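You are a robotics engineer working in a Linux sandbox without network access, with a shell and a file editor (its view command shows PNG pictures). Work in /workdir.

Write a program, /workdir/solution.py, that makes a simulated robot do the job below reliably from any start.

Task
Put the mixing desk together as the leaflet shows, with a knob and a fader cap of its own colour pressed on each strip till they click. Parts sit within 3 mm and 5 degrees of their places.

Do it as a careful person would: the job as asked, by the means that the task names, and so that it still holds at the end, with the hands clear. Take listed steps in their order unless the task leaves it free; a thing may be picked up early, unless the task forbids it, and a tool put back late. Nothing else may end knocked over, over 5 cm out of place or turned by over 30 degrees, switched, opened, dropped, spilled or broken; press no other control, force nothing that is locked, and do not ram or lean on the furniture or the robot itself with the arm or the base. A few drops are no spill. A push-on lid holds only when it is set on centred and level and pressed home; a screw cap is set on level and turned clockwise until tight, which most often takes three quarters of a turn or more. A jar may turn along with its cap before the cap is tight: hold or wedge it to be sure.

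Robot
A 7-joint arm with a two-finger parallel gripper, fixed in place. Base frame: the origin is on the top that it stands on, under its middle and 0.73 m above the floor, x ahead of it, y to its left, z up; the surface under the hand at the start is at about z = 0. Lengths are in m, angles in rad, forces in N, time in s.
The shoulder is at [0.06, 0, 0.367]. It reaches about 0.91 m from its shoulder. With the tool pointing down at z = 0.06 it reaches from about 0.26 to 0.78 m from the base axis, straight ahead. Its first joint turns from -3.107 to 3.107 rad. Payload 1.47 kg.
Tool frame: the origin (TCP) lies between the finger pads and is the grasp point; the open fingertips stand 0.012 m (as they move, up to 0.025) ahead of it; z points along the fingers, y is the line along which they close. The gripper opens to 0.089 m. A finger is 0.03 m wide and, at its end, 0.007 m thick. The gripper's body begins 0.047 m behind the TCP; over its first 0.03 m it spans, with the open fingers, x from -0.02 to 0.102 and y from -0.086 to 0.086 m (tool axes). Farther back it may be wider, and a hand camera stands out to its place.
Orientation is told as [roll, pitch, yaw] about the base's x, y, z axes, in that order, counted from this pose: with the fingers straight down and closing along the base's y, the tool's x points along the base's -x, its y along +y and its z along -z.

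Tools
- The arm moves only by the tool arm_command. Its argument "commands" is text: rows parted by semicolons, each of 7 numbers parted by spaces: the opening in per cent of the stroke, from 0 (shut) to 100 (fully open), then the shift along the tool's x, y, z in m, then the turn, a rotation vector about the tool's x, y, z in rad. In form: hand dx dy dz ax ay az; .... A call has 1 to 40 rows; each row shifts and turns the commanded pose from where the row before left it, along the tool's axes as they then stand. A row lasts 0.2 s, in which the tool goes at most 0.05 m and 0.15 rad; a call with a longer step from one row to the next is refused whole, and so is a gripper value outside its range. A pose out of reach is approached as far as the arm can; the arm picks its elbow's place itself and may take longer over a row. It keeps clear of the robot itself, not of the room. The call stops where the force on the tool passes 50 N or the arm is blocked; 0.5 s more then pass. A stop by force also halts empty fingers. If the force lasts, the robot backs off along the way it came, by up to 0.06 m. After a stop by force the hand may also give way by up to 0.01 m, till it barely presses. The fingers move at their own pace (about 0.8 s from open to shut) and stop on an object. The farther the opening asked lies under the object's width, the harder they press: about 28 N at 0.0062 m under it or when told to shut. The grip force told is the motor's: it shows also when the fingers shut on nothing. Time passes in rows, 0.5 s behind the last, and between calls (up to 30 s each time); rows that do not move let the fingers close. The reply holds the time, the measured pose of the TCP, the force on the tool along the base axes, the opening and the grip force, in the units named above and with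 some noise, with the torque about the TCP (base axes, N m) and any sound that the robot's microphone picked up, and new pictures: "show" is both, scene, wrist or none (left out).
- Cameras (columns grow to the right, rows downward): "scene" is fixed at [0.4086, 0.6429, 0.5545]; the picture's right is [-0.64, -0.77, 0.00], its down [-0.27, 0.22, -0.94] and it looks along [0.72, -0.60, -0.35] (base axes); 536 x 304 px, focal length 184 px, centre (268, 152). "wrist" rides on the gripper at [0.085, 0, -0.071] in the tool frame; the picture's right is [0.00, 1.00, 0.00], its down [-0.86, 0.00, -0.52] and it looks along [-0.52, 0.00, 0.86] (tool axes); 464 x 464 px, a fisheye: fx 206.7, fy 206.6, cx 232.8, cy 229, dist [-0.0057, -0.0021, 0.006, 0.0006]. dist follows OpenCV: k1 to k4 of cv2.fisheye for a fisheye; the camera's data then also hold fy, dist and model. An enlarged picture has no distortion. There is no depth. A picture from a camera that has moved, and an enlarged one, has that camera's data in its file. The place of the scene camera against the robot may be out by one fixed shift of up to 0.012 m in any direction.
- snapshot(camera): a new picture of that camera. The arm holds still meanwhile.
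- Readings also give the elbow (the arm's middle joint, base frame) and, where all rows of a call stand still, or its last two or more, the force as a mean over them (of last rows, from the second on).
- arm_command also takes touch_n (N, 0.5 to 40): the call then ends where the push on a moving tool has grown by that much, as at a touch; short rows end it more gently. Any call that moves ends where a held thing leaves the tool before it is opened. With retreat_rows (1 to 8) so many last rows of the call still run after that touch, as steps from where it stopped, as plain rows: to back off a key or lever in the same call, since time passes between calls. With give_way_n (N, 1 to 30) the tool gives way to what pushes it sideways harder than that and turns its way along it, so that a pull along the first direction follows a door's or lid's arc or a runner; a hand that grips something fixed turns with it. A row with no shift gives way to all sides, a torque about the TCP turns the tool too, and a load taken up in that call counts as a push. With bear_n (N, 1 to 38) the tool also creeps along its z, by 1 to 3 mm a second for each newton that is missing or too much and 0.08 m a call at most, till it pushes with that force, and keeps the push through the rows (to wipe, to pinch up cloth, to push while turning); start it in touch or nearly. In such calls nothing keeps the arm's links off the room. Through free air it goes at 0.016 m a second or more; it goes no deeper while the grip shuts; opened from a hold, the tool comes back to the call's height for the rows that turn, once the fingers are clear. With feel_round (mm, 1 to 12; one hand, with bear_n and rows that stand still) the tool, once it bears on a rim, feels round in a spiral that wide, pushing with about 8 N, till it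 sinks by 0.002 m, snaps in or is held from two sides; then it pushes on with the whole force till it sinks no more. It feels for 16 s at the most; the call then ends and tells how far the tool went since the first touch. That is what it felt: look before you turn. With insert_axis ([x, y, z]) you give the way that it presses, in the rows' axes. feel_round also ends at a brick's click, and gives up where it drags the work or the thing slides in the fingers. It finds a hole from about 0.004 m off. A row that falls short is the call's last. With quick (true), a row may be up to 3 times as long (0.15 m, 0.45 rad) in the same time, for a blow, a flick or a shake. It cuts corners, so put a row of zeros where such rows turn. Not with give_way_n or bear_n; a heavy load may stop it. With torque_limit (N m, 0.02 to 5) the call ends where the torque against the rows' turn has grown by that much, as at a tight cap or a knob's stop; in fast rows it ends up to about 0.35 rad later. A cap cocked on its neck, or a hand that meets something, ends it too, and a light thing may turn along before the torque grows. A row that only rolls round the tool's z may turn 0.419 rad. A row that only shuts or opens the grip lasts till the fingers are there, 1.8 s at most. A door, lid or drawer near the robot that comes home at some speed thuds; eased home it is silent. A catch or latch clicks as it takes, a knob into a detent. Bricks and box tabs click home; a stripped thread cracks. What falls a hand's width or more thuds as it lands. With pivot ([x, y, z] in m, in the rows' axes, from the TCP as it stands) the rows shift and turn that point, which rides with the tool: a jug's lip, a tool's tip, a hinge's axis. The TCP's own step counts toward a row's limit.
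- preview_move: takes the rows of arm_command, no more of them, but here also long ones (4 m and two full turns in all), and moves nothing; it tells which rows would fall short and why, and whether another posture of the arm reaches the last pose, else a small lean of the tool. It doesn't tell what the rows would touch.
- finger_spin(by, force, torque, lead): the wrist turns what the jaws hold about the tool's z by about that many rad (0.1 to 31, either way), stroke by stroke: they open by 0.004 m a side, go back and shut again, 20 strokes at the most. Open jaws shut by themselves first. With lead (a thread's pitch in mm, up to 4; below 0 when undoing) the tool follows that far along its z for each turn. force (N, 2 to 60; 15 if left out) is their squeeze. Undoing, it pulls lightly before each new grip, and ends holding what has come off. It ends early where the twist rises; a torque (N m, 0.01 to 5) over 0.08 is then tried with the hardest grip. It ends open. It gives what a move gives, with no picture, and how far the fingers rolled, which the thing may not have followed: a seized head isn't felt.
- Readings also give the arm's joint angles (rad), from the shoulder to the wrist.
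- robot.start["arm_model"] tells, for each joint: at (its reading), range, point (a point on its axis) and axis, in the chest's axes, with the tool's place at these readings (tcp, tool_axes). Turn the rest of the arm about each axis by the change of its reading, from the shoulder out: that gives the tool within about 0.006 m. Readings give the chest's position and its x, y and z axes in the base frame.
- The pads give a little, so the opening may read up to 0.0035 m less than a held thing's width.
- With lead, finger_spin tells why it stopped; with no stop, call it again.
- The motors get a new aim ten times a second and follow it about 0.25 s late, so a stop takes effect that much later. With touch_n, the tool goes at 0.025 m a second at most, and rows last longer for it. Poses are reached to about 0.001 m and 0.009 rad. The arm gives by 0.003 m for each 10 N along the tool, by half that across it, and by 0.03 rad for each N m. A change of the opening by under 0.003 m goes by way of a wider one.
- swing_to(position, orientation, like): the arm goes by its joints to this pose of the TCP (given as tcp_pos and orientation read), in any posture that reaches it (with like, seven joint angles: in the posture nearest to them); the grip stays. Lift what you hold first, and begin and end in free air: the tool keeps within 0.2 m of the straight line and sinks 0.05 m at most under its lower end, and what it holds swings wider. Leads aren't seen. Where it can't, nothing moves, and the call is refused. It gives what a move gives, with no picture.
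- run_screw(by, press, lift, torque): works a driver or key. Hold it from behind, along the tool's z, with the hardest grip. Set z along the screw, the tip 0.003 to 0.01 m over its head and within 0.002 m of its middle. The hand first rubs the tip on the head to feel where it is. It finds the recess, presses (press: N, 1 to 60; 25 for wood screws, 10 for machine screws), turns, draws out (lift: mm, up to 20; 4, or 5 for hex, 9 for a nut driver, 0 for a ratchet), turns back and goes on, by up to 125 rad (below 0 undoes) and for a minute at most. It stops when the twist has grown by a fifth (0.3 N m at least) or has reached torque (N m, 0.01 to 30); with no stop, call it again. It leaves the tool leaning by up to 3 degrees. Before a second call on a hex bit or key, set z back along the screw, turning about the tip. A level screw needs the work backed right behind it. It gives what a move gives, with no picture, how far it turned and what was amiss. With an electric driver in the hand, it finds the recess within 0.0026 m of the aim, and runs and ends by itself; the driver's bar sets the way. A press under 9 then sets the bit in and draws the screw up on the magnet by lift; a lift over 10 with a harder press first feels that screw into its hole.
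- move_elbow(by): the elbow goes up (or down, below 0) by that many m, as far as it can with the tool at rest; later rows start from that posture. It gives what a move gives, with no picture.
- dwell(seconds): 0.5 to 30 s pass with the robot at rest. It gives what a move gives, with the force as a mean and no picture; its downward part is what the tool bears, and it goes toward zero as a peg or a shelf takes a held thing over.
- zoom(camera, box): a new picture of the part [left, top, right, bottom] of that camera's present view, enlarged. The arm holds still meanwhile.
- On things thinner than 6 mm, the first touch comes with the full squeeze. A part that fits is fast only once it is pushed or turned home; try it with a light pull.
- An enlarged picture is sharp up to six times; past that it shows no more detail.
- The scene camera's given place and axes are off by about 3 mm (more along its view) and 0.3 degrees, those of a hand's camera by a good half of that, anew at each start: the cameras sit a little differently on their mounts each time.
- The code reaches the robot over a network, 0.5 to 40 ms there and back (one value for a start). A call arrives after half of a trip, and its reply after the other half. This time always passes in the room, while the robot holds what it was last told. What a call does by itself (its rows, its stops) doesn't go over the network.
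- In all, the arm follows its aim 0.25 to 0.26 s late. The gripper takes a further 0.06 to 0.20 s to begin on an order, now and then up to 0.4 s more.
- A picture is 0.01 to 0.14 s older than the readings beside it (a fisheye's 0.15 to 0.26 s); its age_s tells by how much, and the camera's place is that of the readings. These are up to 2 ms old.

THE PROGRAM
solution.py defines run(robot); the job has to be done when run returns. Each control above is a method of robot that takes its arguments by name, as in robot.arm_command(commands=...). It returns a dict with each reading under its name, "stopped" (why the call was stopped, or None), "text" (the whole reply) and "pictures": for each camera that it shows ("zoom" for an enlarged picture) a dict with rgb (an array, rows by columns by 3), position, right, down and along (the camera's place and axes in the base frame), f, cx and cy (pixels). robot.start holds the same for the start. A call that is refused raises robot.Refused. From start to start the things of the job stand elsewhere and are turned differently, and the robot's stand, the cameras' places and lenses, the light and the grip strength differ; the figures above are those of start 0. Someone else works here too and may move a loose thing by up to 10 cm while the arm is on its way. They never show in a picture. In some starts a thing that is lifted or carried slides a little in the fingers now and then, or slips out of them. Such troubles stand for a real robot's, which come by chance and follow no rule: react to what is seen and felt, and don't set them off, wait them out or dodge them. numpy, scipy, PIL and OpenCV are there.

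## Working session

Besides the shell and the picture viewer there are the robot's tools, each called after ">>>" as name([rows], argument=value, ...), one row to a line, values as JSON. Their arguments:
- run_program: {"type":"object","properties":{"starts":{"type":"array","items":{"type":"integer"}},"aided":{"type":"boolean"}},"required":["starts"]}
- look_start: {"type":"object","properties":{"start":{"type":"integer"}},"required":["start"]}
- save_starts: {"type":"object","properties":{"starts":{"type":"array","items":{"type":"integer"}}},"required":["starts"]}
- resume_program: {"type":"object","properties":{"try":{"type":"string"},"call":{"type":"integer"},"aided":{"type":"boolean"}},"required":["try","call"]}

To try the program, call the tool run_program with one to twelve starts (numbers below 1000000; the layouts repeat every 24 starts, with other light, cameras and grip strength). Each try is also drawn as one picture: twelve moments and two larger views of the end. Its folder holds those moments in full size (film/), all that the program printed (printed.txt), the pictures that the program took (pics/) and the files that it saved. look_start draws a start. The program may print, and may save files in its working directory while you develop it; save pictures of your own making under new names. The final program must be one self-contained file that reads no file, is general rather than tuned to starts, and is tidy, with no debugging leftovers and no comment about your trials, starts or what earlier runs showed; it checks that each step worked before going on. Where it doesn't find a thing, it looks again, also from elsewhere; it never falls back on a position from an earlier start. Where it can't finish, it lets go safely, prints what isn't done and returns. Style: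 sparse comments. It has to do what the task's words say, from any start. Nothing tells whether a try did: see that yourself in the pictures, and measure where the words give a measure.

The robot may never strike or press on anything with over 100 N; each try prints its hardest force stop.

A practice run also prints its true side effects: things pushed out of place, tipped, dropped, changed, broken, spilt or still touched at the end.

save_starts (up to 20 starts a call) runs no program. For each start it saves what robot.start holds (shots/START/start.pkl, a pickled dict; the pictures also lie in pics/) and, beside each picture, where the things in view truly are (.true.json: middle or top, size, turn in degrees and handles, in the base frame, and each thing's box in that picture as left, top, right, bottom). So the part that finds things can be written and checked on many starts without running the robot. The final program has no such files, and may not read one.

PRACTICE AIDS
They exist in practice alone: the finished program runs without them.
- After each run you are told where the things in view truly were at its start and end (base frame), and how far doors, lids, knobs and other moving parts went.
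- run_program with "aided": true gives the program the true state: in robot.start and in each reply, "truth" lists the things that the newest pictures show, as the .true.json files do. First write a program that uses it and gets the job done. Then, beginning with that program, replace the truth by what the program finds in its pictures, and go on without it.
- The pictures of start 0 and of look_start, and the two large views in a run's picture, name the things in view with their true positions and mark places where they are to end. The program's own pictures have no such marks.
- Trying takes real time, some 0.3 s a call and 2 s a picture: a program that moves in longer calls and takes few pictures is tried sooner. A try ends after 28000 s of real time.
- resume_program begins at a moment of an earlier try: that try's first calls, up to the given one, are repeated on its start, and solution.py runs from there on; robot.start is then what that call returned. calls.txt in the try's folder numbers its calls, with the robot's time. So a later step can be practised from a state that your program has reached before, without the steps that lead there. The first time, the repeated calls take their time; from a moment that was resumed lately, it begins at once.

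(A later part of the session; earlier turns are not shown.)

>>> run_program(starts=[2,5,6], aided=true)

```text
start 2: the program ran to its end; ended at 2245 s after 1587 calls; force stops 2, the hardest at 50 N; side effects: none; picture: runs/028_start2/film.png
truly, at the start (base frame, m): blue channel strip middle [0.505, -0.46, 0.032], turned 90.0 degrees; green channel strip middle [0.505, -0.375, 0.032], turned 90.0 degrees; yellow channel strip middle [0.505, 0.045, 0.032], turned 90.0 degrees; red channel strip middle [0.505, 0.13, 0.032], turned 90.0 degrees; yellow gain knob middle [0.662, -0.375, 0.02], turned 90.0 degrees; red gain knob middle [0.662, -0.435, 0.02], turned 90.0 degrees; blue gain knob middle [0.662, -0.255, 0.02], turned 90.0 degrees; green gain knob middle [0.662, -0.315, 0.02], turned 90.0 degrees; yellow fader cap middle [0.662, 0.105, 0.02], turned 90.0 degrees; red fader cap middle [0.662, 0.045, 0.02], turned 90.0 degrees; blue fader cap middle [0.662, -0.015, 0.02], turned 90.0 degrees; green fader cap middle [0.662, -0.075, 0.02], turned 90.0 degrees; mixing desk leaflet middle [0.325, -0.118, 0.14], turned 88.0 degrees; small mixing desk frame middle [0.53, -0.165, 0.028], turned 90.0 degrees; mixer kit board middle [0.55, -0.165, 0.006], turned 90.0 degrees
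truly, at the end (base frame, m): blue channel strip middle [0.531, -0.255, 0.045], turned 90.0 degrees; green channel strip middle [0.531, -0.189, 0.045], turned 90.0 degrees; yellow channel strip middle [0.631, 0.173, 0.033], turned 49.0 degrees; red channel strip middle [0.531, -0.077, 0.054], turned 0.0 degrees; yellow gain knob middle [0.662, -0.375, 0.02], turned 90.0 degrees; red gain knob middle [0.662, -0.435, 0.02], turned 90.0 degrees; blue gain knob middle [0.662, -0.255, 0.02], turned 90.0 degrees; green gain knob middle [0.662, -0.315, 0.02], turned 90.0 degrees; red fader cap middle [0.662, 0.044, 0.02], turned 90.0 degrees; blue fader cap middle [0.662, -0.015, 0.02], turned 90.0 degrees; green fader cap middle [0.662, -0.075, 0.02], turned 90.0 degrees; small mixing desk frame middle [0.531, -0.166, 0.028], turned 90.0 degrees; mixer kit board middle [0.55, -0.165, 0.006], turned 90.0 degrees; mixing desk leaflet middle [0.324, -0.118, 0.14], turned 88.0 degrees
truly, parts that move: cable reeler crank turns from 0 (shut) to 360 (open) degrees: 0 at the start, 0 to 0 on the way, 0 at the end
 had fallen
Trouble: the fallen yellow strip did not come away
Trouble: the fallen yellow strip did not come away
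Trouble: the fallen yellow strip did not come away
DROP red strip 6 14 [-5. 91. 54.] 2.0 90
Trouble: staged drop
Trouble: the fallen red strip did not come away
Trouble: the fallen red strip did not come away
Trouble: the fallen red strip did not come away
Trouble: the fallen red strip did not come away
Trouble: the fallen red strip did not come away
DROP blue strip 5 14 [ -9. -90.  54.] -180.0 90
Trouble: staged drop
Trouble: the fallen blue strip did not come away
Trouble: the fallen blue strip did not come away
Trouble: the fallen blue strip did not come away
Trouble: the fallen blue strip did not come away
Trouble: the fallen blue strip did not come away
DROP green strip 5 13 [-12. -25.  55.] -180.0 90
Trouble: staged drop
Trouble: the fallen green strip did not come away
Trouble: the fallen green strip did not come away
Trouble: the fallen green strip did not come away
Trouble: the fallen green strip did not come away
Trouble: the fallen green strip did not come away
Trouble: the fallen yellow strip did not come away
Trouble: the fallen yellow strip did not come away
Trouble: the fallen yellow strip did not come away
Trouble: the fallen yellow strip did not come away
Trouble: the hand met something on its way to the fallen yellow strip
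Trouble: the hand met something on its way to the fallen yellow strip
Trouble: the fallen red strip did not come away
Trouble: the fallen red strip did not come away
Trouble: the fallen red strip did not come away
Trouble: the fallen red strip did not come away
Trouble: the fallen red strip did not come away
Trouble: the fallen red strip did not come away
Trouble: the fallen blue strip did not come away
Trouble: the fallen blue strip did not come away
Trouble: the fallen blue strip did not come away
Trouble: the fallen blue strip did not come away
Trouble: the fallen blue strip did not come away
Trouble: the fallen blue strip did not come away
Trouble: the fallen green strip did not come away
Trouble: the fallen green strip did not come away
Trouble: the fallen green strip did not come away
Trouble: the fallen green strip did not come away
Trouble: the fallen green strip did not come away
Trouble: the fallen green strip did not come away
Not fitted: yellow strip, red strip, blue strip, green strip, yellow knob, red knob, blue knob, green knob, yellow fader cap, red fader cap, blue fader cap, green fader cap

start 5: the program ran to its end; ended at 2266 s after 1464 calls; force stops 0; side effects: none; picture: runs/028_start5/film.png
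truly, at the start (base frame, m): blue channel strip middle [0.505, -0.46, 0.032], turned 90.0 degrees; green channel strip middle [0.505, -0.375, 0.032], turned 90.0 degrees; yellow channel strip middle [0.505, 0.045, 0.032], turned 90.0 degrees; red channel strip middle [0.505, 0.13, 0.032], turned 90.0 degrees; yellow gain knob middle [0.662, -0.375, 0.02], turned 90.0 degrees; red gain knob middle [0.662, -0.435, 0.02], turned 90.0 degrees; blue gain knob middle [0.662, -0.255, 0.02], turned 90.0 degrees; green gain knob middle [0.662, -0.315, 0.02], turned 90.0 degrees; yellow fader cap middle [0.662, 0.105, 0.02], turned 90.0 degrees; red fader cap middle [0.662, 0.045, 0.02], turned 90.0 degrees; blue fader cap middle [0.662, -0.015, 0.02], turned 90.0 degrees; green fader cap middle [0.662, -0.075, 0.02], turned 90.0 degrees; small mixing desk frame middle [0.53, -0.165, 0.028], turned 90.0 degrees; mixing desk leaflet middle [0.243, -0.252, 0.133], turned 91.0 degrees; mixer kit board middle [0.55, -0.165, 0.006], turned 90.0 degrees
truly, at the end (base frame, m): blue channel strip middle [0.53, -0.132, 0.044], turned 90.0 degrees; green channel strip middle [0.529, -0.067, 0.044], turned 90.0 degrees; yellow channel strip middle [0.636, 0.133, 0.033], turned 105.0 degrees; red channel strip middle [0.531, -0.198, 0.044], turned 90.0 degrees; yellow gain knob middle [0.662, -0.375, 0.02], turned 90.0 degrees; red gain knob middle [0.493, -0.198, 0.065], turned 45.0 degrees; blue gain knob middle [0.492, -0.132, 0.065], turned 108.0 degrees; green gain knob middle [0.491, -0.067, 0.065], turned 107.0 degrees; red fader cap middle [0.565, -0.198, 0.065], turned -90.0 degrees; blue fader cap middle [0.564, -0.132, 0.065], turned 90.0 degrees; green fader cap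 middle [0.563, -0.067, 0.065], turned 91.0 degrees; small mixing desk frame middle [0.53, -0.165, 0.028], turned 90.0 degrees; mixer kit board middle [0.55, -0.165, 0.006], turned 90.0 degrees; mixing desk leaflet middle [0.243, -0.252, 0.133], turned 91.0 degrees
truly, parts that move: cable reeler crank turns from 0 (shut) to 360 (open) degrees: 0 at the start, 0 to 0 on the way, 0 at the end; cable reeler supply drum turns from 0 (shut) to 360 (open) degrees: 0 at the start, 0 to 0 on the way, 0 at the end
Trouble: the yellow strip is no longer where it was
DROP yellow strip 8 13 [16. 11. 62.] 86.0 0
Trouble: staged drop
Trouble: a move fell short (stopped in row 3: the held thing left the tool; the commanded pose is now the measured one)
Trouble: the yellow strip had fallen
Trouble: the yellow strip had fallen
Trouble: the fallen yellow strip did not come away
DROP red strip 0 14 [-27. 281.  32.] 94.0 0
Trouble: staged drop
DROP blue strip 3 14 [ -15. -173.   66.] 95.0 1
Trouble: staged drop
Trouble: the blue strip had fallen
Trouble: the blue strip was hemmed in
DROP green strip 8 13 [-11.   2.  77.] 89.0 0
Trouble: staged drop
Trouble: the green strip had fallen
Trouble: the fallen yellow strip did not come away
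Trouble: the fallen yellow strip did not come away
Trouble: the hand met something on its way to the fallen yellow strip
Trouble: the fallen yellow strip did not come away
Trouble: the fallen yellow strip did not come away
Trouble: the fallen yellow strip did not come away
DROP red knob 2 12 [ 108. -179.   20.] -126.0 180
Trouble: staged drop
Trouble: the hand met something on its way to the fallen red knob
Trouble: the hand met something on its way to the fallen red knob
Trouble: the hand met something on its way to the fallen red knob
Trouble: the hand met something on its way to the fallen red knob
Trouble: the red knob had fallen
DROP blue knob 0 9 [125. -83.  20.] 111.0 0
Trouble: staged drop
DROP green knob 8 12 [ 5. 31. 65.] 91.0 0
Trouble: staged drop
Trouble: the green knob had fallen
Trouble: the red knob had fallen
Trouble: the red knob had fallen
DROP red fader cap 2 11 [106. 192.  20.] -84.0 180
Trouble: staged drop
Trouble: the red fader cap had fallen
Trouble: the red fader cap had fallen
Trouble: the red fader cap had fallen
DROP blue fader cap 5 7 [52. 55. 65.] 91.0 0
Trouble: staged drop
Trouble: the blue fader cap had fallen
DROP green fader cap 3 4 [149. 108.  20.] 50.0 180
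Trouble: staged drop
Trouble: the green fader cap had fallen
Trouble: the green fader cap had fallen
Not fitted: yellow strip, yellow knob, yellow fader cap

start 6: the program ran to its end; ended at 2202 s after 1425 calls; force stops 0; side effects: none; picture: runs/028_start6/film.png
truly, at the start (base frame, m): blue channel strip middle [0.455, -0.01, 0.032], turned 90.0 degrees; green channel strip middle [0.455, 0.075, 0.032], turned 90.0 degrees; yellow channel strip middle [0.455, 0.495, 0.032], turned 90.0 degrees; red channel strip middle [0.455, 0.58, 0.032], turned 90.0 degrees; yellow gain knob middle [0.612, 0.075, 0.02], turned 90.0 degrees; red gain knob middle [0.612, 0.015, 0.02], turned 90.0 degrees; blue gain knob middle [0.612, 0.195, 0.02], turned 90.0 degrees; green gain knob middle [0.612, 0.135, 0.02], turned 90.0 degrees; yellow fader cap middle [0.612, 0.555, 0.02], turned 90.0 degrees; red fader cap middle [0.612, 0.495, 0.02], turned 90.0 degrees; blue fader cap middle [0.612, 0.435, 0.02], turned 90.0 degrees; green fader cap middle [0.612, 0.375, 0.02], turned 90.0 degrees; mixing desk leaflet middle [0.19, 0.383, 0.133], turned 97.0 degrees; small mixing desk frame middle [0.48, 0.285, 0.028], turned 90.0 degrees
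truly, at the end (base frame, m): blue channel strip middle [0.457, -0.024, 0.031], turned -90.0 degrees; green channel strip middle [0.48, 0.384, 0.044], turned 90.0 degrees; yellow channel strip middle [0.462, 0.467, 0.032], turned -87.0 degrees; red channel strip middle [0.48, 0.251, 0.044], turned 90.0 degrees; yellow gain knob middle [0.612, 0.075, 0.02], turned 90.0 degrees; red gain knob middle [0.442, 0.251, 0.065], turned 89.0 degrees; blue gain knob middle [0.612, 0.195, 0.02], turned 90.0 degrees; green gain knob middle [0.48, 0.325, 0.034], turned 0.0 degrees; yellow fader cap middle [0.612, 0.555, 0.02], turned 90.0 degrees; red fader cap middle [0.514, 0.251, 0.065], turned -91.0 degrees; blue fader cap middle [0.612, 0.435, 0.02], turned 90.0 degrees; green fader cap middle [0.537, 0.382, 0.065], turned 93.0 degrees; small mixing desk frame middle [0.48, 0.284, 0.028], turned 90.0 degrees; mixer kit board middle [0.5, 0.285, 0.006], turned 90.0 degrees; mixing desk leaflet middle [0.19, 0.383, 0.133], turned 97.0 degrees
truly, parts that move: cable reeler crank turns from 0 (shut) to 360 (open) degrees: 0 at the start, 0 to 0 on the way, 0 at the end; cable reeler supply drum turns from 0 (shut) to 360 (open) degrees: 0 at the start, 0 to 0 on the way, 0 at the end
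DROP yellow strip 1 13 [-20. 208.  31.] -89.0 154
Trouble: staged drop
Trouble: the yellow strip was not found
DROP red strip 4 14 [-20. 173.  59.] 90.0 34
Trouble: staged drop
Trouble: the fallen red strip did not come away
Trouble: the fallen red strip did not come away
Trouble: the fallen red strip did not come away
Trouble: the fallen red strip did not come away
Trouble: the fallen red strip did not come away
DROP blue strip 2 14 [ -23. -307.   31.] -90.0 154
Trouble: staged drop
Trouble: the blue strip was not found
DROP green strip 11 13 [-3. 56. 62.] 90.0 2
Trouble: staged drop
Trouble: the green strip had fallen
Trouble: the yellow strip was not found
Trouble: the red strip had fallen
Trouble: the blue strip was not found
DROP red knob 2 12 [  91. -219.   20.] 90.0 0
Trouble: staged drop
DROP green knob 9 12 [-1. 42. 34.] 0.0 90
Trouble: staged drop
Trouble: the fallen green knob did not come away
Trouble: the fallen green knob did not come away
Trouble: the fallen green knob did not come away
Trouble: the fallen green knob did not come away
Trouble: the fallen green knob did not come away
Trouble: the fallen green knob did not come away
Trouble: the fallen green knob did not come away
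Trouble: the fallen green knob did not come away
Trouble: the fallen green knob did not come away
Trouble: the fallen green knob did not come away
Trouble: the fallen green knob did not come away
DROP red fader cap 10 11 [150. -23.  20.] 90.0 180
Trouble: staged drop
Trouble: the red fader cap had fallen
Trouble: the red fader cap had fallen
Trouble: the red fader cap had fallen
Trouble: the red fader cap had fallen
Trouble: the red fader cap had fallen
Trouble: the hand met something on its way to the green fader cap
Trouble: the hand met something on its way to the green fader cap
Trouble: the hand met something on its way to the green fader cap
DROP green fader cap 1 4 [56. 99. 65.] 93.0 0
Trouble: staged drop
Trouble: the fallen green fader cap did not come away
Trouble: the hand met something on its way to the green fader cap
Trouble: the green fader cap was not found
Not fitted: yellow strip, blue strip, yellow knob, blue knob, green knob, yellow fader cap, blue fader cap, green fader cap
```

```bash
cd /workdir; for f in $(grep -l 'left the tool' runs/*/log.txt); do echo $f; grep -B2 -A1 'left the tool' $f | grep -v '^--' | cut -c1-100,150-260 | head -5; grep -B12 'left the tool' $f | grep 'gripped\|=====' | head -2 | cut -c1-200;  grep -m1 '^after' $f; done 2>/dev/null | head -90
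```

```text
runs/013_start9/log.txt
   #35 arm_command [506.4  46.5  56.5] [  0.23   0.   179.79] F [-1.4, 1.0, 0.2] op 0.044   
held [  0.17   0.12 -12.2    0.23  -0.     0.24]
   #36 arm_command [505.6  45.8 130.5] [  0.17   0.29 179.79] F [-0.2, -0.4, -0.5] op 0.0002  stoppe
TROUBLE a move was stopped: stopped in row 3: the held thing left the tool
   #37 snapshot {'camera': 'wrist'}
===== yellow strip
runs/017_start9/log.txt
gripped [ 0.13 -0.25  0.22 -0.01  0.03  0.15] 0.6875 [  0.23  -0.25 -11.76   0.29   0.08  -0.1 ] ([0
   #208 arm_command [660.1 104.2 120.9] [   0.29    0.   -179.62] F [-0.4, 1.5, -0.3] T [-0.01, 0.0,
   #209 arm_command [660.6 102.4 120. ] [   0.52   -0.11 -179.79] F [0.8, -1.6, 0.1] T [0.13, 0.0, 0left the tool; the commanded pose is now the measured one 
TROUBLE a move fell short (stopped in row 1: the held thing left the tool; the commanded pose is now)
   #210 snapshot {'camera': 'wrist'}
gripped [ 0.13 -0.25  0.22 -0.01  0.03  0.15] 0.6875 [  0.23  -0.25 -11.76   0.29   0.08  -0.1 ] ([0.662, 0.105, 0.02], 90.0, 0)
after ([0.661, 0.105, 0.02], 90.0, 0)
runs/018_start34/log.txt
   #102 zoom {'camera': 'wrist', 'box': [113, 115, 348, 350]}
gripped [ 0.59  0.82  0.16  0.    0.02 -0.01] 0.9545454545454546 [  0.56   0.82 -11.64  -0.4   -0.1 
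   #103 arm_command [ 552.7 -421.2  136.4] [ -0.23  -0.11 180.02] F [0.1, -0.8, -0.2] T [0.02, 0.05,ft the tool; the commanded pose is now the measured one 
TROUBLE a move fell short (stopped in row 4: the held thing left the tool; the commanded pose is now
   #104 snapshot {'camera': 'wrist'}
gripped [ 0.59  0.82  0.16  0.    0.02 -0.01] 0.9545454545454546 [  0.56   0.82 -11.64  -0.4   -0.1   -0.12] ((0, 0, 0), 0, 0)
after ((0, 0, 0), 0, 0)
runs/018_start44/log.txt
   #70 zoom {'camera': 'wrist', 'box': [115, 116, 351, 351]}
gripped [-0.18 -0.37  0.14  0.    0.01  0.26] 0.9545454545454546 [ -0.77  -0.37 -11.33  -0.28   0.31
   #71 arm_command [ 504.3 -461.4  136.5] [  -0.17    0.29 -179.51] F [-0.2, 0.3, -0.5] T [-0.01, 0.ng left the tool; the commanded pose is now the measured one 
TROUBLE a move fell short (stopped in row 4: the held thing left the tool; the commanded pose is now
   #72 snapshot {'camera': 'wrist'}
gripped [-0.18 -0.37  0.14  0.    0.01  0.26] 0.9545454545454546 [ -0.77  -0.37 -11.33  -0.28   0.31  -0.11] ((0, 0, 0), 0, 0)
gripped [ 0.05 -0.91  0.37  0.03  0.    0.09] 0.9482758620689655 [ -0.02  -0.91 -11.    -0.08   0.02  -0.03] ((0, 0, 0), 0, 0)
after ((0, 0, 0), 0, 0)
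runs/026_start32/log.txt
gripped [-0.67 -0.13 -0.34 -0.07  0.14 -0.  ] 0.8490566037735849 [ -0.61   0.13 -11.88  -0.16   0.04
   #185 arm_command [ 661.3 -255.4  122.7] [  -0.06   -0.23 -179.79] F [-0.1, 0.0, 0.5] T [0.01, 0.0
   #186 arm_command [ 546.9 -172.4  121.9] [  -0.23   -0.17 -179.68] F [-0.1, 1.3, -0.5] T [-0.12, 0g left the tool; the commanded pose is now the measured one 
TROUBLE a move fell short (stopped in row 8: the held thing left the tool; the commanded pose is now0)
   #187 snapshot {'camera': 'wrist'}
gripped [-0.67 -0.13 -0.34 -0.07  0.14 -0.  ] 0.8490566037735849 [ -0.61   0.13 -11.88  -0.16   0.04  -0.1 ] ([0.662, -0.256, 0.021], 90.0, 1)
after ([0.608, -0.213, 0.05], 73.0, 0)
runs/028_start2/log.txt
TROUBLE the fallen blue strip did not come away ([0.532, -0.259, 0.053], 177.0, 89)
   #459 snapshot {'camera': 'wrist'}
   #460 arm_command [ 472.2 -239.7  141.8] [-0.57  0.52 92.82] F [2.0, -0.4, 3.6] T [0.02, 0.16, -0..58  0.99]  stopped in row 3: the held thing left the tool; the commanded pose is now the measured one 
   #461 arm_command [ 471.6 -238.7  355.3] [-0.11  0.23 92.93] F [0.6, 0.2, 1.0] T [-0.01, -0.02, 0..18  1.  ]   
TROUBLE the fallen blue strip did not come away ([0.531, -0.257, 0.045], 87.0, 89)
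runs/028_start5/log.txt
   #84 arm_command [ 545.6 -155.1  110.3] [ -0.11  -0.4  175.9 ] F [0.4, -0.3, -1.5] T [0.0, 0.01, - 0.61 -0.05] {'touch_n': 6}  
   #85 arm_command [ 545.1 -154.7  180.5] [ -0.11  -0.4  175.9 ] F [-0.3, 0.0, 0.5] T [-0.02, 0.03,  0.76 -0.11]   
   #86 arm_command [ 560.1 -119.   180.1] [  0.    -0.11 177.5 ] F [0.3, 0.7, 0.3] T [-0.07, 0.0, 0.-0.06]  stopped in row 3: the held thing left the tool; the commanded pose is now the measured one 
TROUBLE a move fell short (stopped in row 3: the held thing left the tool; the commanded pose is now 0)
   #87 snapshot {'camera': 'wrist'}
```

```bash
cd /workdir && for r in 028_start5 028_start6; do grep -v '^   #\|^lead\|^cand\|^frame\|^aim\|^felt\|^close\|^gripped\|^grasp\|^placed' runs/$r/log.txt | sed 's/np.float64//g; s/TROUBLE //; s/  */ /g; s/Grasp//; s/the hand met something on its way to/MET/' | cut -c1-170 | awk 'NR>3' | head -100; echo; done
```

```text
the yellow strip is no longer where it was ([0.579, 0.056, 0.032], 90.0, 0)
staged drop ([0.546, -0.155, 0.062], 86.0, 0)
lump 1.0 [ 545.46 -155.69 67.92] [122.95 40.6 28. ] ([0.546, -0.155, 0.062], 86.0, 0)
rescue [ 545.46 -155.69 73.92 0. 0. -3.97] (yaw=0, lean=0, along=0, width=0.068, depth=0.015) False [630.64 64. 34.6 180. -0.11 -0. ]
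a move fell short (stopped in row 3: the held thing left the tool; the commanded pose is now the measured one) ([0.543, -0.163, 0.062], 83.0, 0)
lump 1.0 [ 542.89 -162.93 67.52] [123.3 46.67 26. ] ([0.543, -0.163, 0.062], 83.0, 0)
rescue [ 542.89 -162.93 73.52 0. 0. -6.8 ] (yaw=0, lean=0, along=0, width=0.068, depth=0.015) False [631.06 63.84 34.6 180. -0.2 -0. ]
the yellow strip had fallen ([0.631, 0.07, 0.044], 88.0, 17)
lump 1.0 [632.9 81.41 42.52] [113.94 48.1 42. ] ([0.634, 0.077, 0.04], 89.0, 35)
rescue [632.9 81.41 48.52 0. 0. -1.65] (yaw=0, lean=0, along=0, width=0.068, depth=0.015) False [630.6 64.16 34.6 180. -0.11 -0. ]
the yellow strip had fallen ([0.635, 0.073, 0.04], 94.0, 38)
lump 1.0 [633.05 77.32 44.16] [112.14 52.36 42. ] ([0.635, 0.073, 0.04], 94.0, 38)
rescue [633.05 77.32 50.16 0. 0. 3.58] (yaw=0, lean=0, along=0, width=0.068, depth=0.015) False [630.89 64.13 34.6 180. -0.17 -0. ]
the fallen yellow strip did not come away ([0.633, 0.086, 0.055], 94.0, 73)
===== red strip
staged drop ([0.503, 0.115, 0.032], 94.0, 0)
===== blue strip
staged drop ([0.515, -0.339, 0.066], 95.0, 1)
lump 1.0 [ 513.06 -339.27 70.56] [118.65 41.32 28. ] ([0.515, -0.339, 0.066], 95.0, 1)
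rescue [ 513.06 -339.27 76.56 0. 0. 5.57] (yaw=0, lean=0, along=0, width=0.068, depth=0.015) False [ 489.77 -415.86 34.6 180. -0.17 -0. ]
the blue strip had fallen ([0.491, -0.418, 0.032], 90.0, 0)
free [-0.02 -0.03 0. ] [ 525.22 -416.78 72.19 119.21 -119.33 15.69]
the blue strip was hemmed in ([0.471, -0.454, 0.032], 90.0, 0)
===== green strip
staged drop ([0.519, -0.164, 0.077], 89.0, 0)
lump 1.0 [ 515.78 -164.27 83.65] [118.88 33.61 26. ] ([0.519, -0.164, 0.077], 89.0, 0)
rescue [ 515.78 -164.27 89.65 0. 0. 0.86] (yaw=0, lean=0, along=0, width=0.068, depth=0.015) False [ 490.1 -415.89 34.6 180. -0.14 -0. ]
the green strip had fallen ([0.495, -0.416, 0.032], 90.0, 0)
===== yellow strip
lump 0.43 [712.78 102.07 67.48] [4.14 2.3 4. ] ([0.638, 0.094, 0.033], 93.0, 89)
rescue [712.78 102.07 73.48 0. 0. -1.98] (yaw=0, lean=0, along=0, width=0.068, depth=0.015) False [490.72 84.19 34.6 180. -0.11 -0. ]
the fallen yellow strip did not come away ([0.638, 0.094, 0.033], 93.0, 89)
lump 0.41 [639.12 100.04 53.46] [71.94 5.49 4. ] ([0.638, 0.094, 0.033], 93.0, 89)
rescue [639.12 100.04 59.46 0. 0. 2.96] (yaw=0, lean=0, along=0, width=0.068, depth=0.015) False [491.1 84.45 34.6 180. -0.23 -0. ]
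the fallen yellow strip did not come away ([0.637, 0.104, 0.033], 95.0, 89)
lump 0.51 [683.55 119.64 49.4 ] [12.26 7.83 8. ] ([0.637, 0.104, 0.033], 93.0, 89)
rescue [683.55 119.64 55.4 0. 0. -28.08] (yaw=0, lean=0, along=0, width=0.068, depth=0.015) False [490.81 84.42 34.6 180. -0.18 -0. ]
MET the fallen yellow strip ([0.637, 0.105, 0.033], 93.0, 89)
lump 0.47 [681.3 118.23 49.35] [31.78 11.68 10. ] ([0.637, 0.105, 0.033], 93.0, 89)
rescue [681.3 118.23 55.35 0. 0. 13.77] (yaw=0, lean=0, along=0, width=0.068, depth=0.015) False [490.81 83.98 34.6 180. -0.19 -0. ]
the fallen yellow strip did not come away ([0.634, 0.11, 0.033], 98.0, 90)
lump 0.64 [678.9 132.32 50.25] [15.99 9.25 8. ] ([0.634, 0.11, 0.033], 103.0, 89)
rescue [678.9 132.32 56.25 0. 0. 0.73] (yaw=0, lean=0, along=0, width=0.068, depth=0.015) False [490.57 84.16 34.6 180. -0.12 -0. ]
the fallen yellow strip did not come away ([0.635, 0.12, 0.033], 107.0, 89)
lump 0.66 [677.9 143.85 50.02] [19.01 10.09 12. ] ([0.635, 0.12, 0.033], 107.0, 89)
rescue [677.9 143.85 56.02 0. 0. 4.23] (yaw=0, lean=0, along=0, width=0.068, depth=0.015) False [491.02 84.76 34.6 180. -0.19 -0. ]
the fallen yellow strip did not come away ([0.636, 0.133, 0.033], 105.0, 90)
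===== red knob
staged drop ([0.638, -0.344, 0.02], -126.0, 180)
lump 1.0 [ 638.49 -344.32 21.22] [ 8.51 8.51 16. ] ([0.638, -0.344, 0.02], -126.0, 180)
lying [ 638.49 -344.32 10.3 0. 180. 0. ] [ 0. 0. -1.] 0.904040404040404 56.5
rescue [ 638.49 -344.32 28.9 0. 0. 0. ] (yaw=75, lean=0, along=-7, width=0.046, depth=0.015) False [ 488.39 -382.51 36.2 142.91 109.44 0. ]
MET the fallen red knob ([0.638, -0.344, 0.02], -126.0, 180)
lump 1.0 [ 637.93 -344.52 21.03] [ 6.93 8.9 16. ] ([0.638, -0.344, 0.02], -126.0, 180)
lying [ 637.93 -344.52 10.3 0. 180. 0. ] [ 0. 0. -1.] 0.9242424242424242 58.5
rescue [ 637.93 -344.52 28.9 0. 0. 0. ] (yaw=-90, lean=0, along=7, width=0.046, depth=0.015) False [ 489.8 -382.62 36.2 127.12 -127.44 -0. ]
MET the fallen red knob ([0.638, -0.344, 0.02], -126.0, 180)
lump 1.0 [ 638.07 -343.98 20.55] [ 8.23 8.95 14. ] ([0.638, -0.344, 0.02], -126.0, 180)
lying [ 638.07 -343.98 10.3 0. 180. 0. ] [ 0. 0. -1.] 0.9090909090909092 57.0
rescue [ 638.07 -343.98 28.9 0. 0. 0. ] (yaw=-90, lean=0, along=7, width=0.046, depth=0.015) False [ 489.79 -382.53 36.2 127.11 -127.45 -0. ]
MET the fallen red knob ([0.638, -0.344, 0.02], -126.0, 180)
lump 1.0 [ 638.12 -344.02 20.22] [ 8.91 8.91 16. ] ([0.638, -0.344, 0.02], -126.0, 180)
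lying [ 638.12 -344.02 10.3 0. 180. 0. ] [ 0. 0. -1.] 0.9191919191919192 58.0
rescue [ 638.12 -344.02 28.9 0. 0. 0. ] (yaw=75, lean=0, along=-7, width=0.046, depth=0.015) False [ 488.01 -382.47 36.2 142.96 109.38 0. ]
MET the fallen red knob ([0.638, -0.344, 0.02], -126.0, 180)
lump 1.0 [ 638.25 -344.21 21.18] [ 6.97 8.94 16. ] ([0.638, -0.344, 0.02], -126.0, 180)
lying [ 638.25 -344.21 10.3 0. 180. 0. ] [ 0. 0. -1.] 0.9242424242424243 58.5
rescue [ 638.25 -344.21 28.9 0. 0. 0. ] (yaw=-90, lean=15, along=7, width=0.046, depth=0.015) False [ 490.7 39.4 39.22 119.17 -119.37 15.69]
the red knob had fallen ([0.493, 0.043, 0.02], -126.0, 180)
===== blue knob
staged drop ([0.655, -0.249, 0.02], 111.0, 0)
===== green knob
staged drop ([0.536, -0.135, 0.065], 91.0, 0)
lump 0.87 [ 535.65 -137.29 64.88] [4.08 6.06 6. ] ([0.536, -0.135, 0.065], 91.0, 0)
rescue [ 535.65 -137.29 74.88 0. 0. -0.13] (yaw=0, lean=0, along=0, width=0.046, depth=0.015) False [ 490.01 -415.51 36.2 180. -0.2 -0. ]
the green knob had fallen ([0.49, -0.415, 0.02], 108.0, 0)
===== red knob
lump 1.0 [492.59 42.78 20.78] [ 9.99 8.73 14. ] ([0.493, 0.043, 0.02], -126.0, 180)
lying [492.59 42.78 10.3 0. 180. 0. ] [ 0. 0. -1.] 0.9646464646464646 62.5
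rescue [492.59 42.78 28.9 0. 0. 0. ] (yaw=0, lean=-20, along=5, width=0.04, depth=(0.013900000000000003)) True [491.09 80.29 38.69 -97.66 -97.43 -45.54]
the red knob had fallen ([0.494, 0.093, 0.022], 1.0, 90)
lump 1.0 [494.03 92.09 22.66] [ 8.46 5.04 12. ] ([0.494, 0.093, 0.022], 1.0, 90)
lying [494.03 101.39 21.7 -69.28 69.28 69.28] [0. 1. 0.] 0.8784067085953878 63.333333333333336
rescue [494.03 92.09 32.4 0. 0. 90. ] (yaw=0, lean=-20, along=5, width=0.04, depth=(0.017400000000000006)) True [490.95 80.26 38.69 -97.65 -97.43 -45.53]
the red knob had fallen ([0.492, 0.09, 0.02], 46.0, 0)
===== red fader cap
staged drop ([0.636, 0.026, 0.02], -84.0, 180)
lump 1.0 [636.19 26.17 20.53] [ 6.45 8.22 10. ] ([0.636, 0.026, 0.02], -84.0, 180)
lying [636.19 26.17 10.6 -23.49 178.46 0. ] [ 0. 0. -1.] 0.9942528735632185 56.833333333333336
rescue [636.19 26.17 29.1 0. 0. 15. ] (yaw=-90, lean=0, along=0, width=0.046, depth=0.015) False [ 489.46 -375.55 36.2 127.09 -127.47 -0. ]
the red fader cap had fallen ([0.489, -0.375, 0.02], -90.0, 180)
lump 0.97 [ 488.68 -376.85 18.26] [4.36 8.08 8. ] ([0.489, -0.375, 0.02], -90.0, 180)
lying [ 488.68 -376.85 10.6 -23.49 178.46 0. ] [ 0. 0. -1.] 0.9942528735632185 56.166666666666664
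rescue [ 488.68 -376.85 29.1 0. 0. 15. ] (yaw=0, lean=-20, along=5, width=0.04, depth=(0.014100000000000001)) True [490.96 80.34 38.69 -97.62 -97.45 -45.52]
the red fader cap had fallen ([0.492, 0.094, 0.019], 0.0, 90)
lump 1.0 [492.6 92.82 20.3 ] [10.62 7.13 10. ] ([0.492, 0.094, 0.019], 0.0, 90)
lying [495. 101.76 19. -58.11 75.73 58.11] [0.26 0.97 0. ] 1.0 62.666666666666664
rescue [492.6 92.82 27. 0. 0. 75. ] (yaw=0, lean=-20, along=5, width=0.04, depth=(0.012000000000000004)) True [491.15 80.23 38.69 -97.63 -97.45 -45.53]
the red fader cap had fallen ([0.493, 0.094, 0.02], 0.0, 0)
===== blue fader cap

staged drop ([0.46, 0.492, 0.031], -89.0, 154)
===== red strip
staged drop ([0.461, 0.457, 0.059], 90.0, 34)
lump 0.97 [460.88 452.22 62.95] [118.15 26.68 20. ] ([0.461, 0.457, 0.059], 90.0, 34)
rescue [460.88 452.22 68.95 0. 0. 0.12] (yaw=0, lean=0, along=0, width=0.068, depth=0.015) False [440.63 533.82 34.6 180. 0.01 0. ]
the fallen red strip did not come away ([0.462, 0.458, 0.058], 90.0, 36)
lump 1.0 [461.57 453.78 61.28] [120.04 26.24 22. ] ([0.463, 0.458, 0.058], 90.0, 32)
rescue [461.57 453.78 67.28 0. 0. 0.19] (yaw=0, lean=0, along=0, width=0.068, depth=0.015) False [440.34 534.01 34.6 180. 0.05 0. ]
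the fallen red strip did not come away ([0.464, 0.459, 0.055], 90.0, 34)
lump 1.0 [463.8 454.35 59.2 ] [120.1 28.36 24. ] ([0.465, 0.459, 0.056], 90.0, 29)
rescue [463.8 454.35 65.2 0. 0. 0.45] (yaw=0, lean=0, along=0, width=0.068, depth=0.015) False [440.44 533.73 34.6 180. 0. 0. ]
the fallen red strip did not come away ([0.466, 0.455, 0.078], 90.0, 18)
lump 0.95 [464.46 454.1 58.25] [120.01 24.09 22. ] ([0.465, 0.46, 0.055], 90.0, 36)
rescue [464.46 454.1 64.25 0. 0. -0.06] (yaw=0, lean=0, along=0, width=0.068, depth=0.015) False [440.31 533.71 34.6 180. 0. 0. ]
the fallen red strip did not come away ([0.465, 0.455, 0.079], 90.0, 10)
lump 1.0 [461.89 455.37 59.97] [120.01 28.04 24. ] ([0.463, 0.459, 0.055], 90.0, 31)
rescue [461.89 455.37 65.97 0. 0. 0.41] (yaw=0, lean=0, along=0, width=0.068, depth=0.015) False [440.29 533.39 34.6 180. 0. 0. ]
the fallen red strip did not come away ([0.462, 0.46, 0.054], 90.0, 36)
===== blue strip
staged drop ([0.457, -0.024, 0.031], -90.0, 154)
lump -0.06 [456.85 -8.35 27.75] ([0.457, -0.024, 0.031], -90.0, 154)
lump -0.06 [458.44 -2.81 33.76] ([0.457, -0.024, 0.031], -90.0, 154)
lump -0.06 [457.26 -6.27 29.28] ([0.457, -0.024, 0.031], -90.0, 154)
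===== green strip
staged drop ([0.478, 0.339, 0.062], 90.0, 2)
lump 1.0 [478.25 338.15 67.48] [120.01 32.43 28. ] ([0.478, 0.339, 0.062], 90.0, 2)
rescue [478.25 338.15 73.48 0. 0. -0.18] (yaw=0, lean=0, along=0, width=0.068, depth=0.015) False [440.47 593.11 34.6 180. 0.01 0. ]
the green strip had fallen ([0.44, 0.592, 0.032], 90.0, 0)
===== yellow strip
===== red strip
lump 0.92 [468.93 455.1 59.18] [118.04 26.1 20. ] ([0.463, 0.461, 0.053], 90.0, 41)
rescue [468.93 455.1 65.18 0. 0. -0.01] (yaw=0, lean=0, along=0, width=0.068, depth=0.015) False [440.78 533.19 34.6 180. 0.01 0. ]
the red strip had fallen ([0.436, 0.535, 0.032], 90.0, 0)
===== blue strip
lump -0.03 [456.56 -6.22 29.7 ] ([0.457, -0.024, 0.031], -90.0, 154)
lump -0.06 [457.12 -4.14 31.51] ([0.457, -0.024, 0.031], -90.0, 154)
lump -0.06 [458.67 -2.91 32.54] ([0.457, -0.024, 0.031], -90.0, 154)
===== red knob
staged drop ([0.572, 0.064, 0.02], 90.0, 0)
===== green knob
staged drop ([0.48, 0.325, 0.034], 0.0, 90)
lump 0.05 [483.48 324.92 38.9 ] ([0.48, 0.325, 0.034], 0.0, 90)
lump 0.24 [464.92 369.85 70.04] [4.01 2.01 4. ] ([0.48, 0.325, 0.034], 0.0, 90)
rescue [464.92 369.85 80.04 0. 0. 0.01] (yaw=0, lean=0, along=7, width=0.046, depth=0.015) False [587.66 -26.88 36.2 180. 0.02 0. ]
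the fallen green knob did not come away ([0.48, 0.325, 0.034], 0.0, 90)
lump 0.19 [466.04 370.06 70.1 ] [2.01 2.01 4. ] ([0.48, 0.325, 0.034], 0.0, 90)
rescue [466.04 370.06 80.1 0. 0. 0.02] (yaw=0, lean=0, along=0, width=0.046, depth=0.015) False [580.43 -26.67 36.2 180. 0.03 0. ]
the fallen green knob did not come away ([0.48, 0.325, 0.034], 0.0, 90)
lump 0.13 [465.32 360.44 70.94] [4. 2.02 2. ] ([0.48, 0.325, 0.034], 0.0, 90)
rescue [465.32 360.44 80.94 0. 0. 0.04] (yaw=-75, lean=0, along=0, width=0.046, depth=0.015) False [ 440.81 73.24 36.2 142.84 -109.53 -0. ]
the fallen green knob did not come away ([0.48, 0.325, 0.034], 0.0, 90)
lump 0.19 [465.92 369.95 69.87] [4.01 2.02 4. ] ([0.48, 0.325, 0.034], 0.0, 90)
rescue [465.92 369.95 79.87 0. 0. 0. ] (yaw=0, lean=0, along=7, width=0.046, depth=0.015) False [587.91 -26.94 36.2 180. 0.01 0. ]
the fallen green knob did not come away ([0.48, 0.325, 0.034], 0.0, 90)
lump 0.19 [465.18 370.29 70.24] [4.01 2.01 4. ] ([0.48, 0.325, 0.034], 0.0, 90)
rescue [465.18 370.29 80.24 0. 0. -0.01] (yaw=0, lean=0, along=7, width=0.046, depth=0.015) False [587.63 -26.55 36.2 180. -0.02 -0. ]
the fallen green knob did not come away ([0.48, 0.325, 0.034], 0.0, 90)
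===== green knob
lump 0.21 [465.24 369.87 70.03] [4.01 4. 4. ] ([0.48, 0.325, 0.034], 0.0, 90)
rescue [465.24 369.87 80.03 0. 0. -0.01] (yaw=-15, lean=0, along=0, width=0.046, depth=0.015) False [580.63 -26.55 36.2 178.46 -23.51 -0. ]
the fallen green knob did not come away ([0.48, 0.325, 0.034], 0.0, 90)
lump 0.2 [465.77 369.64 69.87] [4.02 4.01 4. ] ([0.48, 0.325, 0.034], 0.0, 90)
rescue [465.77 369.64 79.87 0. 0. 0.01] (yaw=-15, lean=0, along=0, width=0.046, depth=0.015) False [580.97 -26.71 36.2 178.46 -23.48 -0. ]
the fallen green knob did not come away ([0.48, 0.325, 0.034], 0.0, 90)
lump 0.17 [465.4 360.91 70.38] [2. 2. 6.] ([0.48, 0.325, 0.034], 0.0, 90)
rescue [465.4 360.91 80.38 0. 0. 0. ] (yaw=-75, lean=0, along=0, width=0.046, depth=0.015) False [ 440.74 73.24 36.2 142.81 -109.57 -0. ]
the fallen green knob did not come away ([0.48, 0.325, 0.034], 0.0, 90)
lump 0.18 [465.81 370.19 69.87] [4.01 2.01 4. ] ([0.48, 0.325, 0.034], 0.0, 90)
rescue [465.81 370.19 79.87 0. 0. 0.03] (yaw=0, lean=0, along=0, width=0.046, depth=0.015) False [580.7 -26.74 36.2 180. 0.04 0. ]
the fallen green knob did not come away ([0.48, 0.325, 0.034], 0.0, 90)
lump 0.18 [465.85 370.14 69.87] [4.01 2.02 4. ] ([0.48, 0.325, 0.034], 0.0, 90)
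rescue [465.85 370.14 79.87 0. 0. 0.01] (yaw=0, lean=0, along=7, width=0.046, depth=0.015) False [587.91 -26.72 36.2 180. 0.02 0. ]
the fallen green knob did not come away ([0.48, 0.325, 0.034], 0.0, 90)
lump 0.07 [481.71 325.32 37.99] ([0.48, 0.325, 0.034], 0.0, 90)
lump 0.24 [465.18 370.12 70.21] [4.01 2.02 4. ] ([0.48, 0.325, 0.034], 0.0, 90)
rescue [465.18 370.12 80.21 0. 0. -0. ] (yaw=0, lean=0, along=7, width=0.046, depth=0.015) False [587.49 -26.81 36.2 180. -0. -0. ]
the fallen green knob did not come away ([0.48, 0.325, 0.034], 0.0, 90)
===== red fader cap
staged drop ([0.631, 0.26, 0.02], 90.0, 180)
lump 1.0 [631.76 259.4 19.95] [ 6.29 8.29 10. ] ([0.631, 0.26, 0.02], 90.0, 180)
lying [631.76 259.4 10.6 0. 180. 0. ] [ 0. 0. -1.] 1.0 56.666666666666664
rescue [631.76 259.4 29.1 0. 0. 0. ] (yaw=-90, lean=0, along=0, width=0.046, depth=0.015) False [ 440.57 52.85 36.2 127.31 -127.25 -0. ]
the red fader cap had fallen ([0.44, 0.053, 0.02], 90.0, 180)
lump 1.0 [440.34 52.38 20.57] [ 7.01 8.6 10. ] ([0.44, 0.053, 0.02], 90.0, 180)
lying [ 440.34 52.38 10.6 -178.46 23.49 0. ] [-0. 0. -1.] 0.9827586206896551 56.5
rescue [440.34 52.38 29.1 0. 0. -15. ] (yaw=-90, lean=0, along=0, width=0.046, depth=0.015) False [ 440.71 53.26 36.2 127.29 -127.27 -0. ]
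the red fader cap had fallen ([0.441, 0.055, 0.02], 90.0, 180)
lump 1.0 [441.68 54.49 20.39] [ 6.3 10.09 12. ] ([0.441, 0.055, 0.02], 90.0, 180)
lying [ 441.68 54.49 10.6 -178.46 23.49 0. ] [-0. 0. -1.] 0.9885057471264368 57.0
rescue [441.68 54.49 29.1 0. 0. -15. ] (yaw=-90, lean=0, along=0, width=0.046, depth=0.015) False [ 440.7 53.42 36.2 127.33 -127.22 -0. ]
the red fader cap had fallen ([0.439, 0.056, 0.02], 90.0, 180)
lump 1.0 [438.96 54.89 20.56] [ 6.23 10.49 10. ] ([0.439, 0.056, 0.02], 90.0, 180)
lying [438.96 54.89 10.6 -23.49 178.46 0. ] [ 0. 0. -1.] 0.9827586206896551 55.833333333333336
rescue [438.96 54.89 29.1 0. 0. 15. ] (yaw=0, lean=-20, along=5, width=0.04, depth=(0.014100000000000001)) True [440.65 57.39 38.69 97.54 -97.51 45.48]
the red fader cap had fallen ([0.442, 0.043, 0.019], 0.0, 90)
lump 1.0 [442.5 42.13 20.45] [9.99 4.41 8. ] ([0.442, 0.043, 0.019], 0.0, 90)
lying [442.5 32.88 19. 69.28 69.28 -69.28] [-0. -1. 0.] 0.9942528735632185 62.833333333333336
rescue [442.5 42.13 27. -0. -0. -90. ] (yaw=0, lean=-20, along=5, width=0.04, depth=(0.012000000000000004)) True [440.78 57.06 38.69 97.54 -97.52 45.48]
the red fader cap had fallen ([0.441, 0.045, 0.02], 1.0, 0)
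===== green fader cap
```

```bash
cd /workdir && f() { grep -A$3 '^rescue' runs/$1/log.txt | grep -v '^--' | sed -n "$2" | sed 's/np.float64//g; s/  */ /g; s/J \[[^]]*\]//; s/arm_command//; s/the commanded pose.*//' | cut -c1-200; echo; }; f 028_start6 1,28p 8; grep -n 'MET\|met something' runs/028_start5/log.txt | head -3; grep -B6 -m2 'met something on its way to the fallen red knob' runs/028_start5/log.txt | sed 's/np.float64//g; s/  */ /g; s/arm_command//' | cut -c1-260; grep -B6 -m1 'met something on its way to the green fader' runs/028_start6/log.txt | sed 's/np.float64//g; s/  */ /g; s/arm_command//' | cut -c1-260
```

```text
rescue [460.88 452.22 68.95 0. 0. 0.12] Grasp(yaw=0, lean=0, along=0, width=0.068, depth=0.015) False [440.63 533.82 34.6 180. 0.01 0. ]
 #97  [462.1 452.1 97.9] [ -0.11 -0.06 -179.91] F [0.1, 0.5, 0.4] T [-0.02, 0.01, 0.0] op 0.0678  {'touch_n': 5.0} 
 #98  [460.6 451.5 74.2] [ 0.29 0.11 -179.91] F [1.2, -0.3, -0.1] T [0.03, -0.03, 0.02] op 0.0678  {'touch_n': 5.0} 
 #99  [462.1 462.4 88.7] [ -1.26 0.63 -179.62] F [-0.9, 10.2, 13.7] T [0.16, 0.17, -0.13] op 0.0321  
TROUBLE the fallen red strip did not come away ([0.462, 0.458, 0.058], 90.0, 36)
 #100 snapshot {'camera': 'wrist'}
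 #101  [463.2 464.8 94.8] [ -1.43 0.92 -179.56] F [-2.7, -0.1, 10.8] T [-0.1, 0.24, 0.04] op 0.0197  {'touch_n': 4.0} stopped in row 2: the force on the tool changed by as much as was asked; 
 #102  [462.9 464.6 94.5] [ -1.6 0.92 -179.45] F [-0.2, 1.2, 0.6] T [0.0, -0.02, 0.0] op 0.0681  
 #103  [462.5 465.2 172.8] [ -1.43 0.52 -179.51] F [0.5, -0.2, 0.2] T [-0.01, -0.02, -0.02] op 0.0681  
rescue [461.57 453.78 67.28 0. 0. 0.19] Grasp(yaw=0, lean=0, along=0, width=0.068, depth=0.015) False [440.34 534.01 34.6 180. 0.05 0. ]
 #131  [461.9 454.9 95.8] [ 0.17 -0.23 -179.91] F [0.3, -0.6, -0.2] T [0.02, 0.03, -0.02] op 0.0674  {'touch_n': 5.0} 
 #132  [461.3 453.4 75.7] [ 0. 0. -179.62] F [-0.1, -0.2, -0.3] T [-0.02, 0.01, 0.01] op 0.0679  {'touch_n': 5.0} 
 #133  [461.9 464.6 89.2] [ -1.26 0.57 -179.51] F [-0.3, 10.7, 13.2] T [0.14, 0.08, -0.16] op 0.0265  
TROUBLE the fallen red strip did not come away ([0.464, 0.459, 0.055], 90.0, 34)
 #134 snapshot {'camera': 'wrist'}
 #135  [463.1 467.3 95.3] [ -1.38 0.69 -179.56] F [-3.6, -2.4, 17.4] T [0.08, 0.26, 0.03] op 0.0131  {'touch_n': 4.0} stopped in row 2: the force on the tool changed by as much as was asked; 
 #136  [464.4 468.8 100.4] [ -1.6 0.52 -179.51] F [-0.4, -0.7, -0.2] T [0.0, 0.03, 0.01] op 0.0681  
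 #137  [462.7 465.6 168.6] [ -1.32 0.52 -179.62] F [-0.5, 0.0, 0.0] T [0.01, 0.02, 0.01] op 0.0681  
rescue [463.8 454.35 65.2 0. 0. 0.45] Grasp(yaw=0, lean=0, along=0, width=0.068, depth=0.015) False [440.44 533.73 34.6 180. 0. 0. ]
 #165  [463.4 455.3 93.8] [ 0. -0.11 -179.51] F [-0.2, -0.2, -0.5] T [0.0, -0.03, -0.04] op 0.0679  {'touch_n': 5.0} 
 #166  [463.6 454.2 71.7] [ 0. -0.11 -179.51] F [-0.4, -0.1, 0.6] T [-0.01, 0.01, -0.01] op 0.0679  {'touch_n': 5.0} 
 #167  [463.1 458.9 75.5] [ -0.4 0.11 -179.68] F [-2.5, 3.7, 3.9] T [0.11, -0.02, -0.12] op 0.0505  
 #168  [463.9 453.8 101.5] [ 0.29 0.23 -179.79] F [-0.4, 0.2, -1.4] T [0.0, 0.02, 0.0] op 0.0467  {'touch_n': 6} 
TROUBLE the fallen red strip did not come away ([0.466, 0.455, 0.078], 90.0, 18)
 #169 snapshot {'camera': 'wrist'}
 #170  [463.3 454. 176.2] [ 0.17 0.23 -179.79] F [0.3, -1.0, -1.2] T [0.01, -0.01, 0.0] op 0.0467  
 #171  [463.3 459. 175.1] [ -0.23 -0.11 -179.79] F [0.1, -0.9, -1.4] T [-0.02, -0.02, 0.03] op 0.0467  
rescue [464.46 454.1 64.25 0. 0. -0.06] Grasp(yaw=0, lean=0, along=0, width=0.068, depth=0.015) False [440.31 533.71 34.6 180. 0. 0. ]

889:TROUBLE the hand met something on its way to the fallen yellow strip ([0.637, 0.105, 0.033], 93.0, 89)
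1154:TROUBLE the hand met something on its way to the fallen red knob ([0.638, -0.344, 0.02], -126.0, 180)
1220:TROUBLE the hand met something on its way to the fallen red knob ([0.638, -0.344, 0.02], -126.0, 180)
lying [ 638.49 -344.32 10.3 0. 180. 0. ] [ 0. 0. -1.] 0.904040404040404 56.5
grasp ((-10.654141980887863), Grasp(yaw=75, lean=0, along=-7, width=0.046, depth=0.015), (0.0037291419808878623))
rescue [ 638.49 -344.32 28.9 0. 0. 0. ] Grasp(yaw=75, lean=0, along=-7, width=0.046, depth=0.015) False [ 488.39 -382.51 36.2 142.91 109.44 0. ]
 #685  [ 637.6 -350. 179.9] [ 0.11 -0.11 -104.79] F [1.0, 0.4, 0.5] T [0.03, 0.04, -0.01] op 0.0452 J [-0.76 0.91 0.36 1.16 -0.32 1.12 -1.7 ] 
 #686  [ 637.4 -352. 59.9] [ 0.11 -0.11 -104.91] F [0.6, -0.1, 0.7] T [0.01, 0.02, 0.0] op 0.0452 J [-0.74 1.11 0.31 1.15 -0.35 0.93 -1.69] {'touch_n': 5.0} 
 #687  [ 637.8 -351.9 52.2] [ 0.29 -0.11 -105.2 ] F [-1.9, 1.2, 2.5] T [-0.02, -0.04, -0.01] op 0.0452 J [-0.74 1.12 0.31 1.15 -0.35 0.91 -1.69] {'touch_n': 5.0} stopped in row 4: the force on the tool changed by as much as was asked; the commanded pose now li
TROUBLE the hand met something on its way to the fallen red knob ([0.638, -0.344, 0.02], -126.0, 180)
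--
lying [ 637.93 -344.52 10.3 0. 180. 0. ] [ 0. 0. -1.] 0.9242424242424242 58.5
grasp ((-10.254657327877766), Grasp(yaw=-90, lean=0, along=7, width=0.046, depth=0.015), (0.002829657327877766))
rescue [ 637.93 -344.52 28.9 0. 0. 0. ] Grasp(yaw=-90, lean=0, along=7, width=0.046, depth=0.015) False [ 489.8 -382.62 36.2 127.12 -127.44 -0. ]
 #721  [ 638.7 -351. 180.6] [-0.29 -0.11 89.78] F [-0.6, 0.8, 0.8] T [-0.02, 0.0, 0.04] op 0.0459 J [-0.43 0.89 -0.19 1.15 0.17 1.11 0.95] 
 #722  [ 636.7 -350.5 56.6] [ 0.11 0.23 89.9 ] F [0.4, 0.3, 0.4] T [0.01, -0.01, 0.03] op 0.0459 J [-0.45 1.09 -0.15 1.16 0.16 0.9 0.95] {'touch_n': 5.0} 
 #723  [ 637.7 -351.7 52.6] [ 0. 0.11 90.01] F [0.2, 0.8, 1.6] T [-0.05, -0.01, 0.03] op 0.0459 J [-0.46 1.1 -0.14 1.15 0.16 0.9 0.95] {'touch_n': 5.0} stopped in row 3: the force on the tool changed by as much as was asked; the commanded pose now lies on the 
TROUBLE the hand met something on its way to the fallen red knob ([0.638, -0.344, 0.02], -126.0, 180)
grasp ((15.633080745172549), Grasp(yaw=0, lean=0, along=0, width=(0.041999999999999996), depth=0.0135), (-0.013633080745172551))
 #1212  [473.7 322.6 180.1] [ 0. -0.11 179.79] F [-0.3, -0.3, -0.4] T [0.0, -0.03, -0.03] op 0.0415 J [-0.36 0.8 1.19 1.94 -0.88 1.04 1.24] 
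 #1213  [474.9 322.2 87. ] [ -0.23 0.23 179.39] F [-0.5, 0.7, 0.2] T [0.03, 0.04, 0.01] op 0.0415 J [-0.25 0.95 1. 1.94 -1.06 0.9 1.33] {'touch_n': 5.0} 
 #1214 zoom {'camera': 'wrist', 'box': [194, 191, 272, 268]}
close [472.06 325.16 29.37 -0.02 0.04 -0.65] 0.6891891891891891 ([0.612, 0.375, 0.02], 90.0, 0)
 #1215  [474.9 323.8 64.7] [ 0. -0.23 179.28] F [-0.2, -1.2, 1.3] T [-0.02, -0.02, -0.03] op 0.0415 J [-0.21 0.98 0.95 1.92 -1.08 0.87 1.35] {'touch_n': 5.0} stopped in row 7: the force on the tool changed by as much as was asked; the commanded pose now lies o
TROUBLE the hand met something on its way to the green fader cap ([0.612, 0.375, 0.02], 90.0, 0)
```

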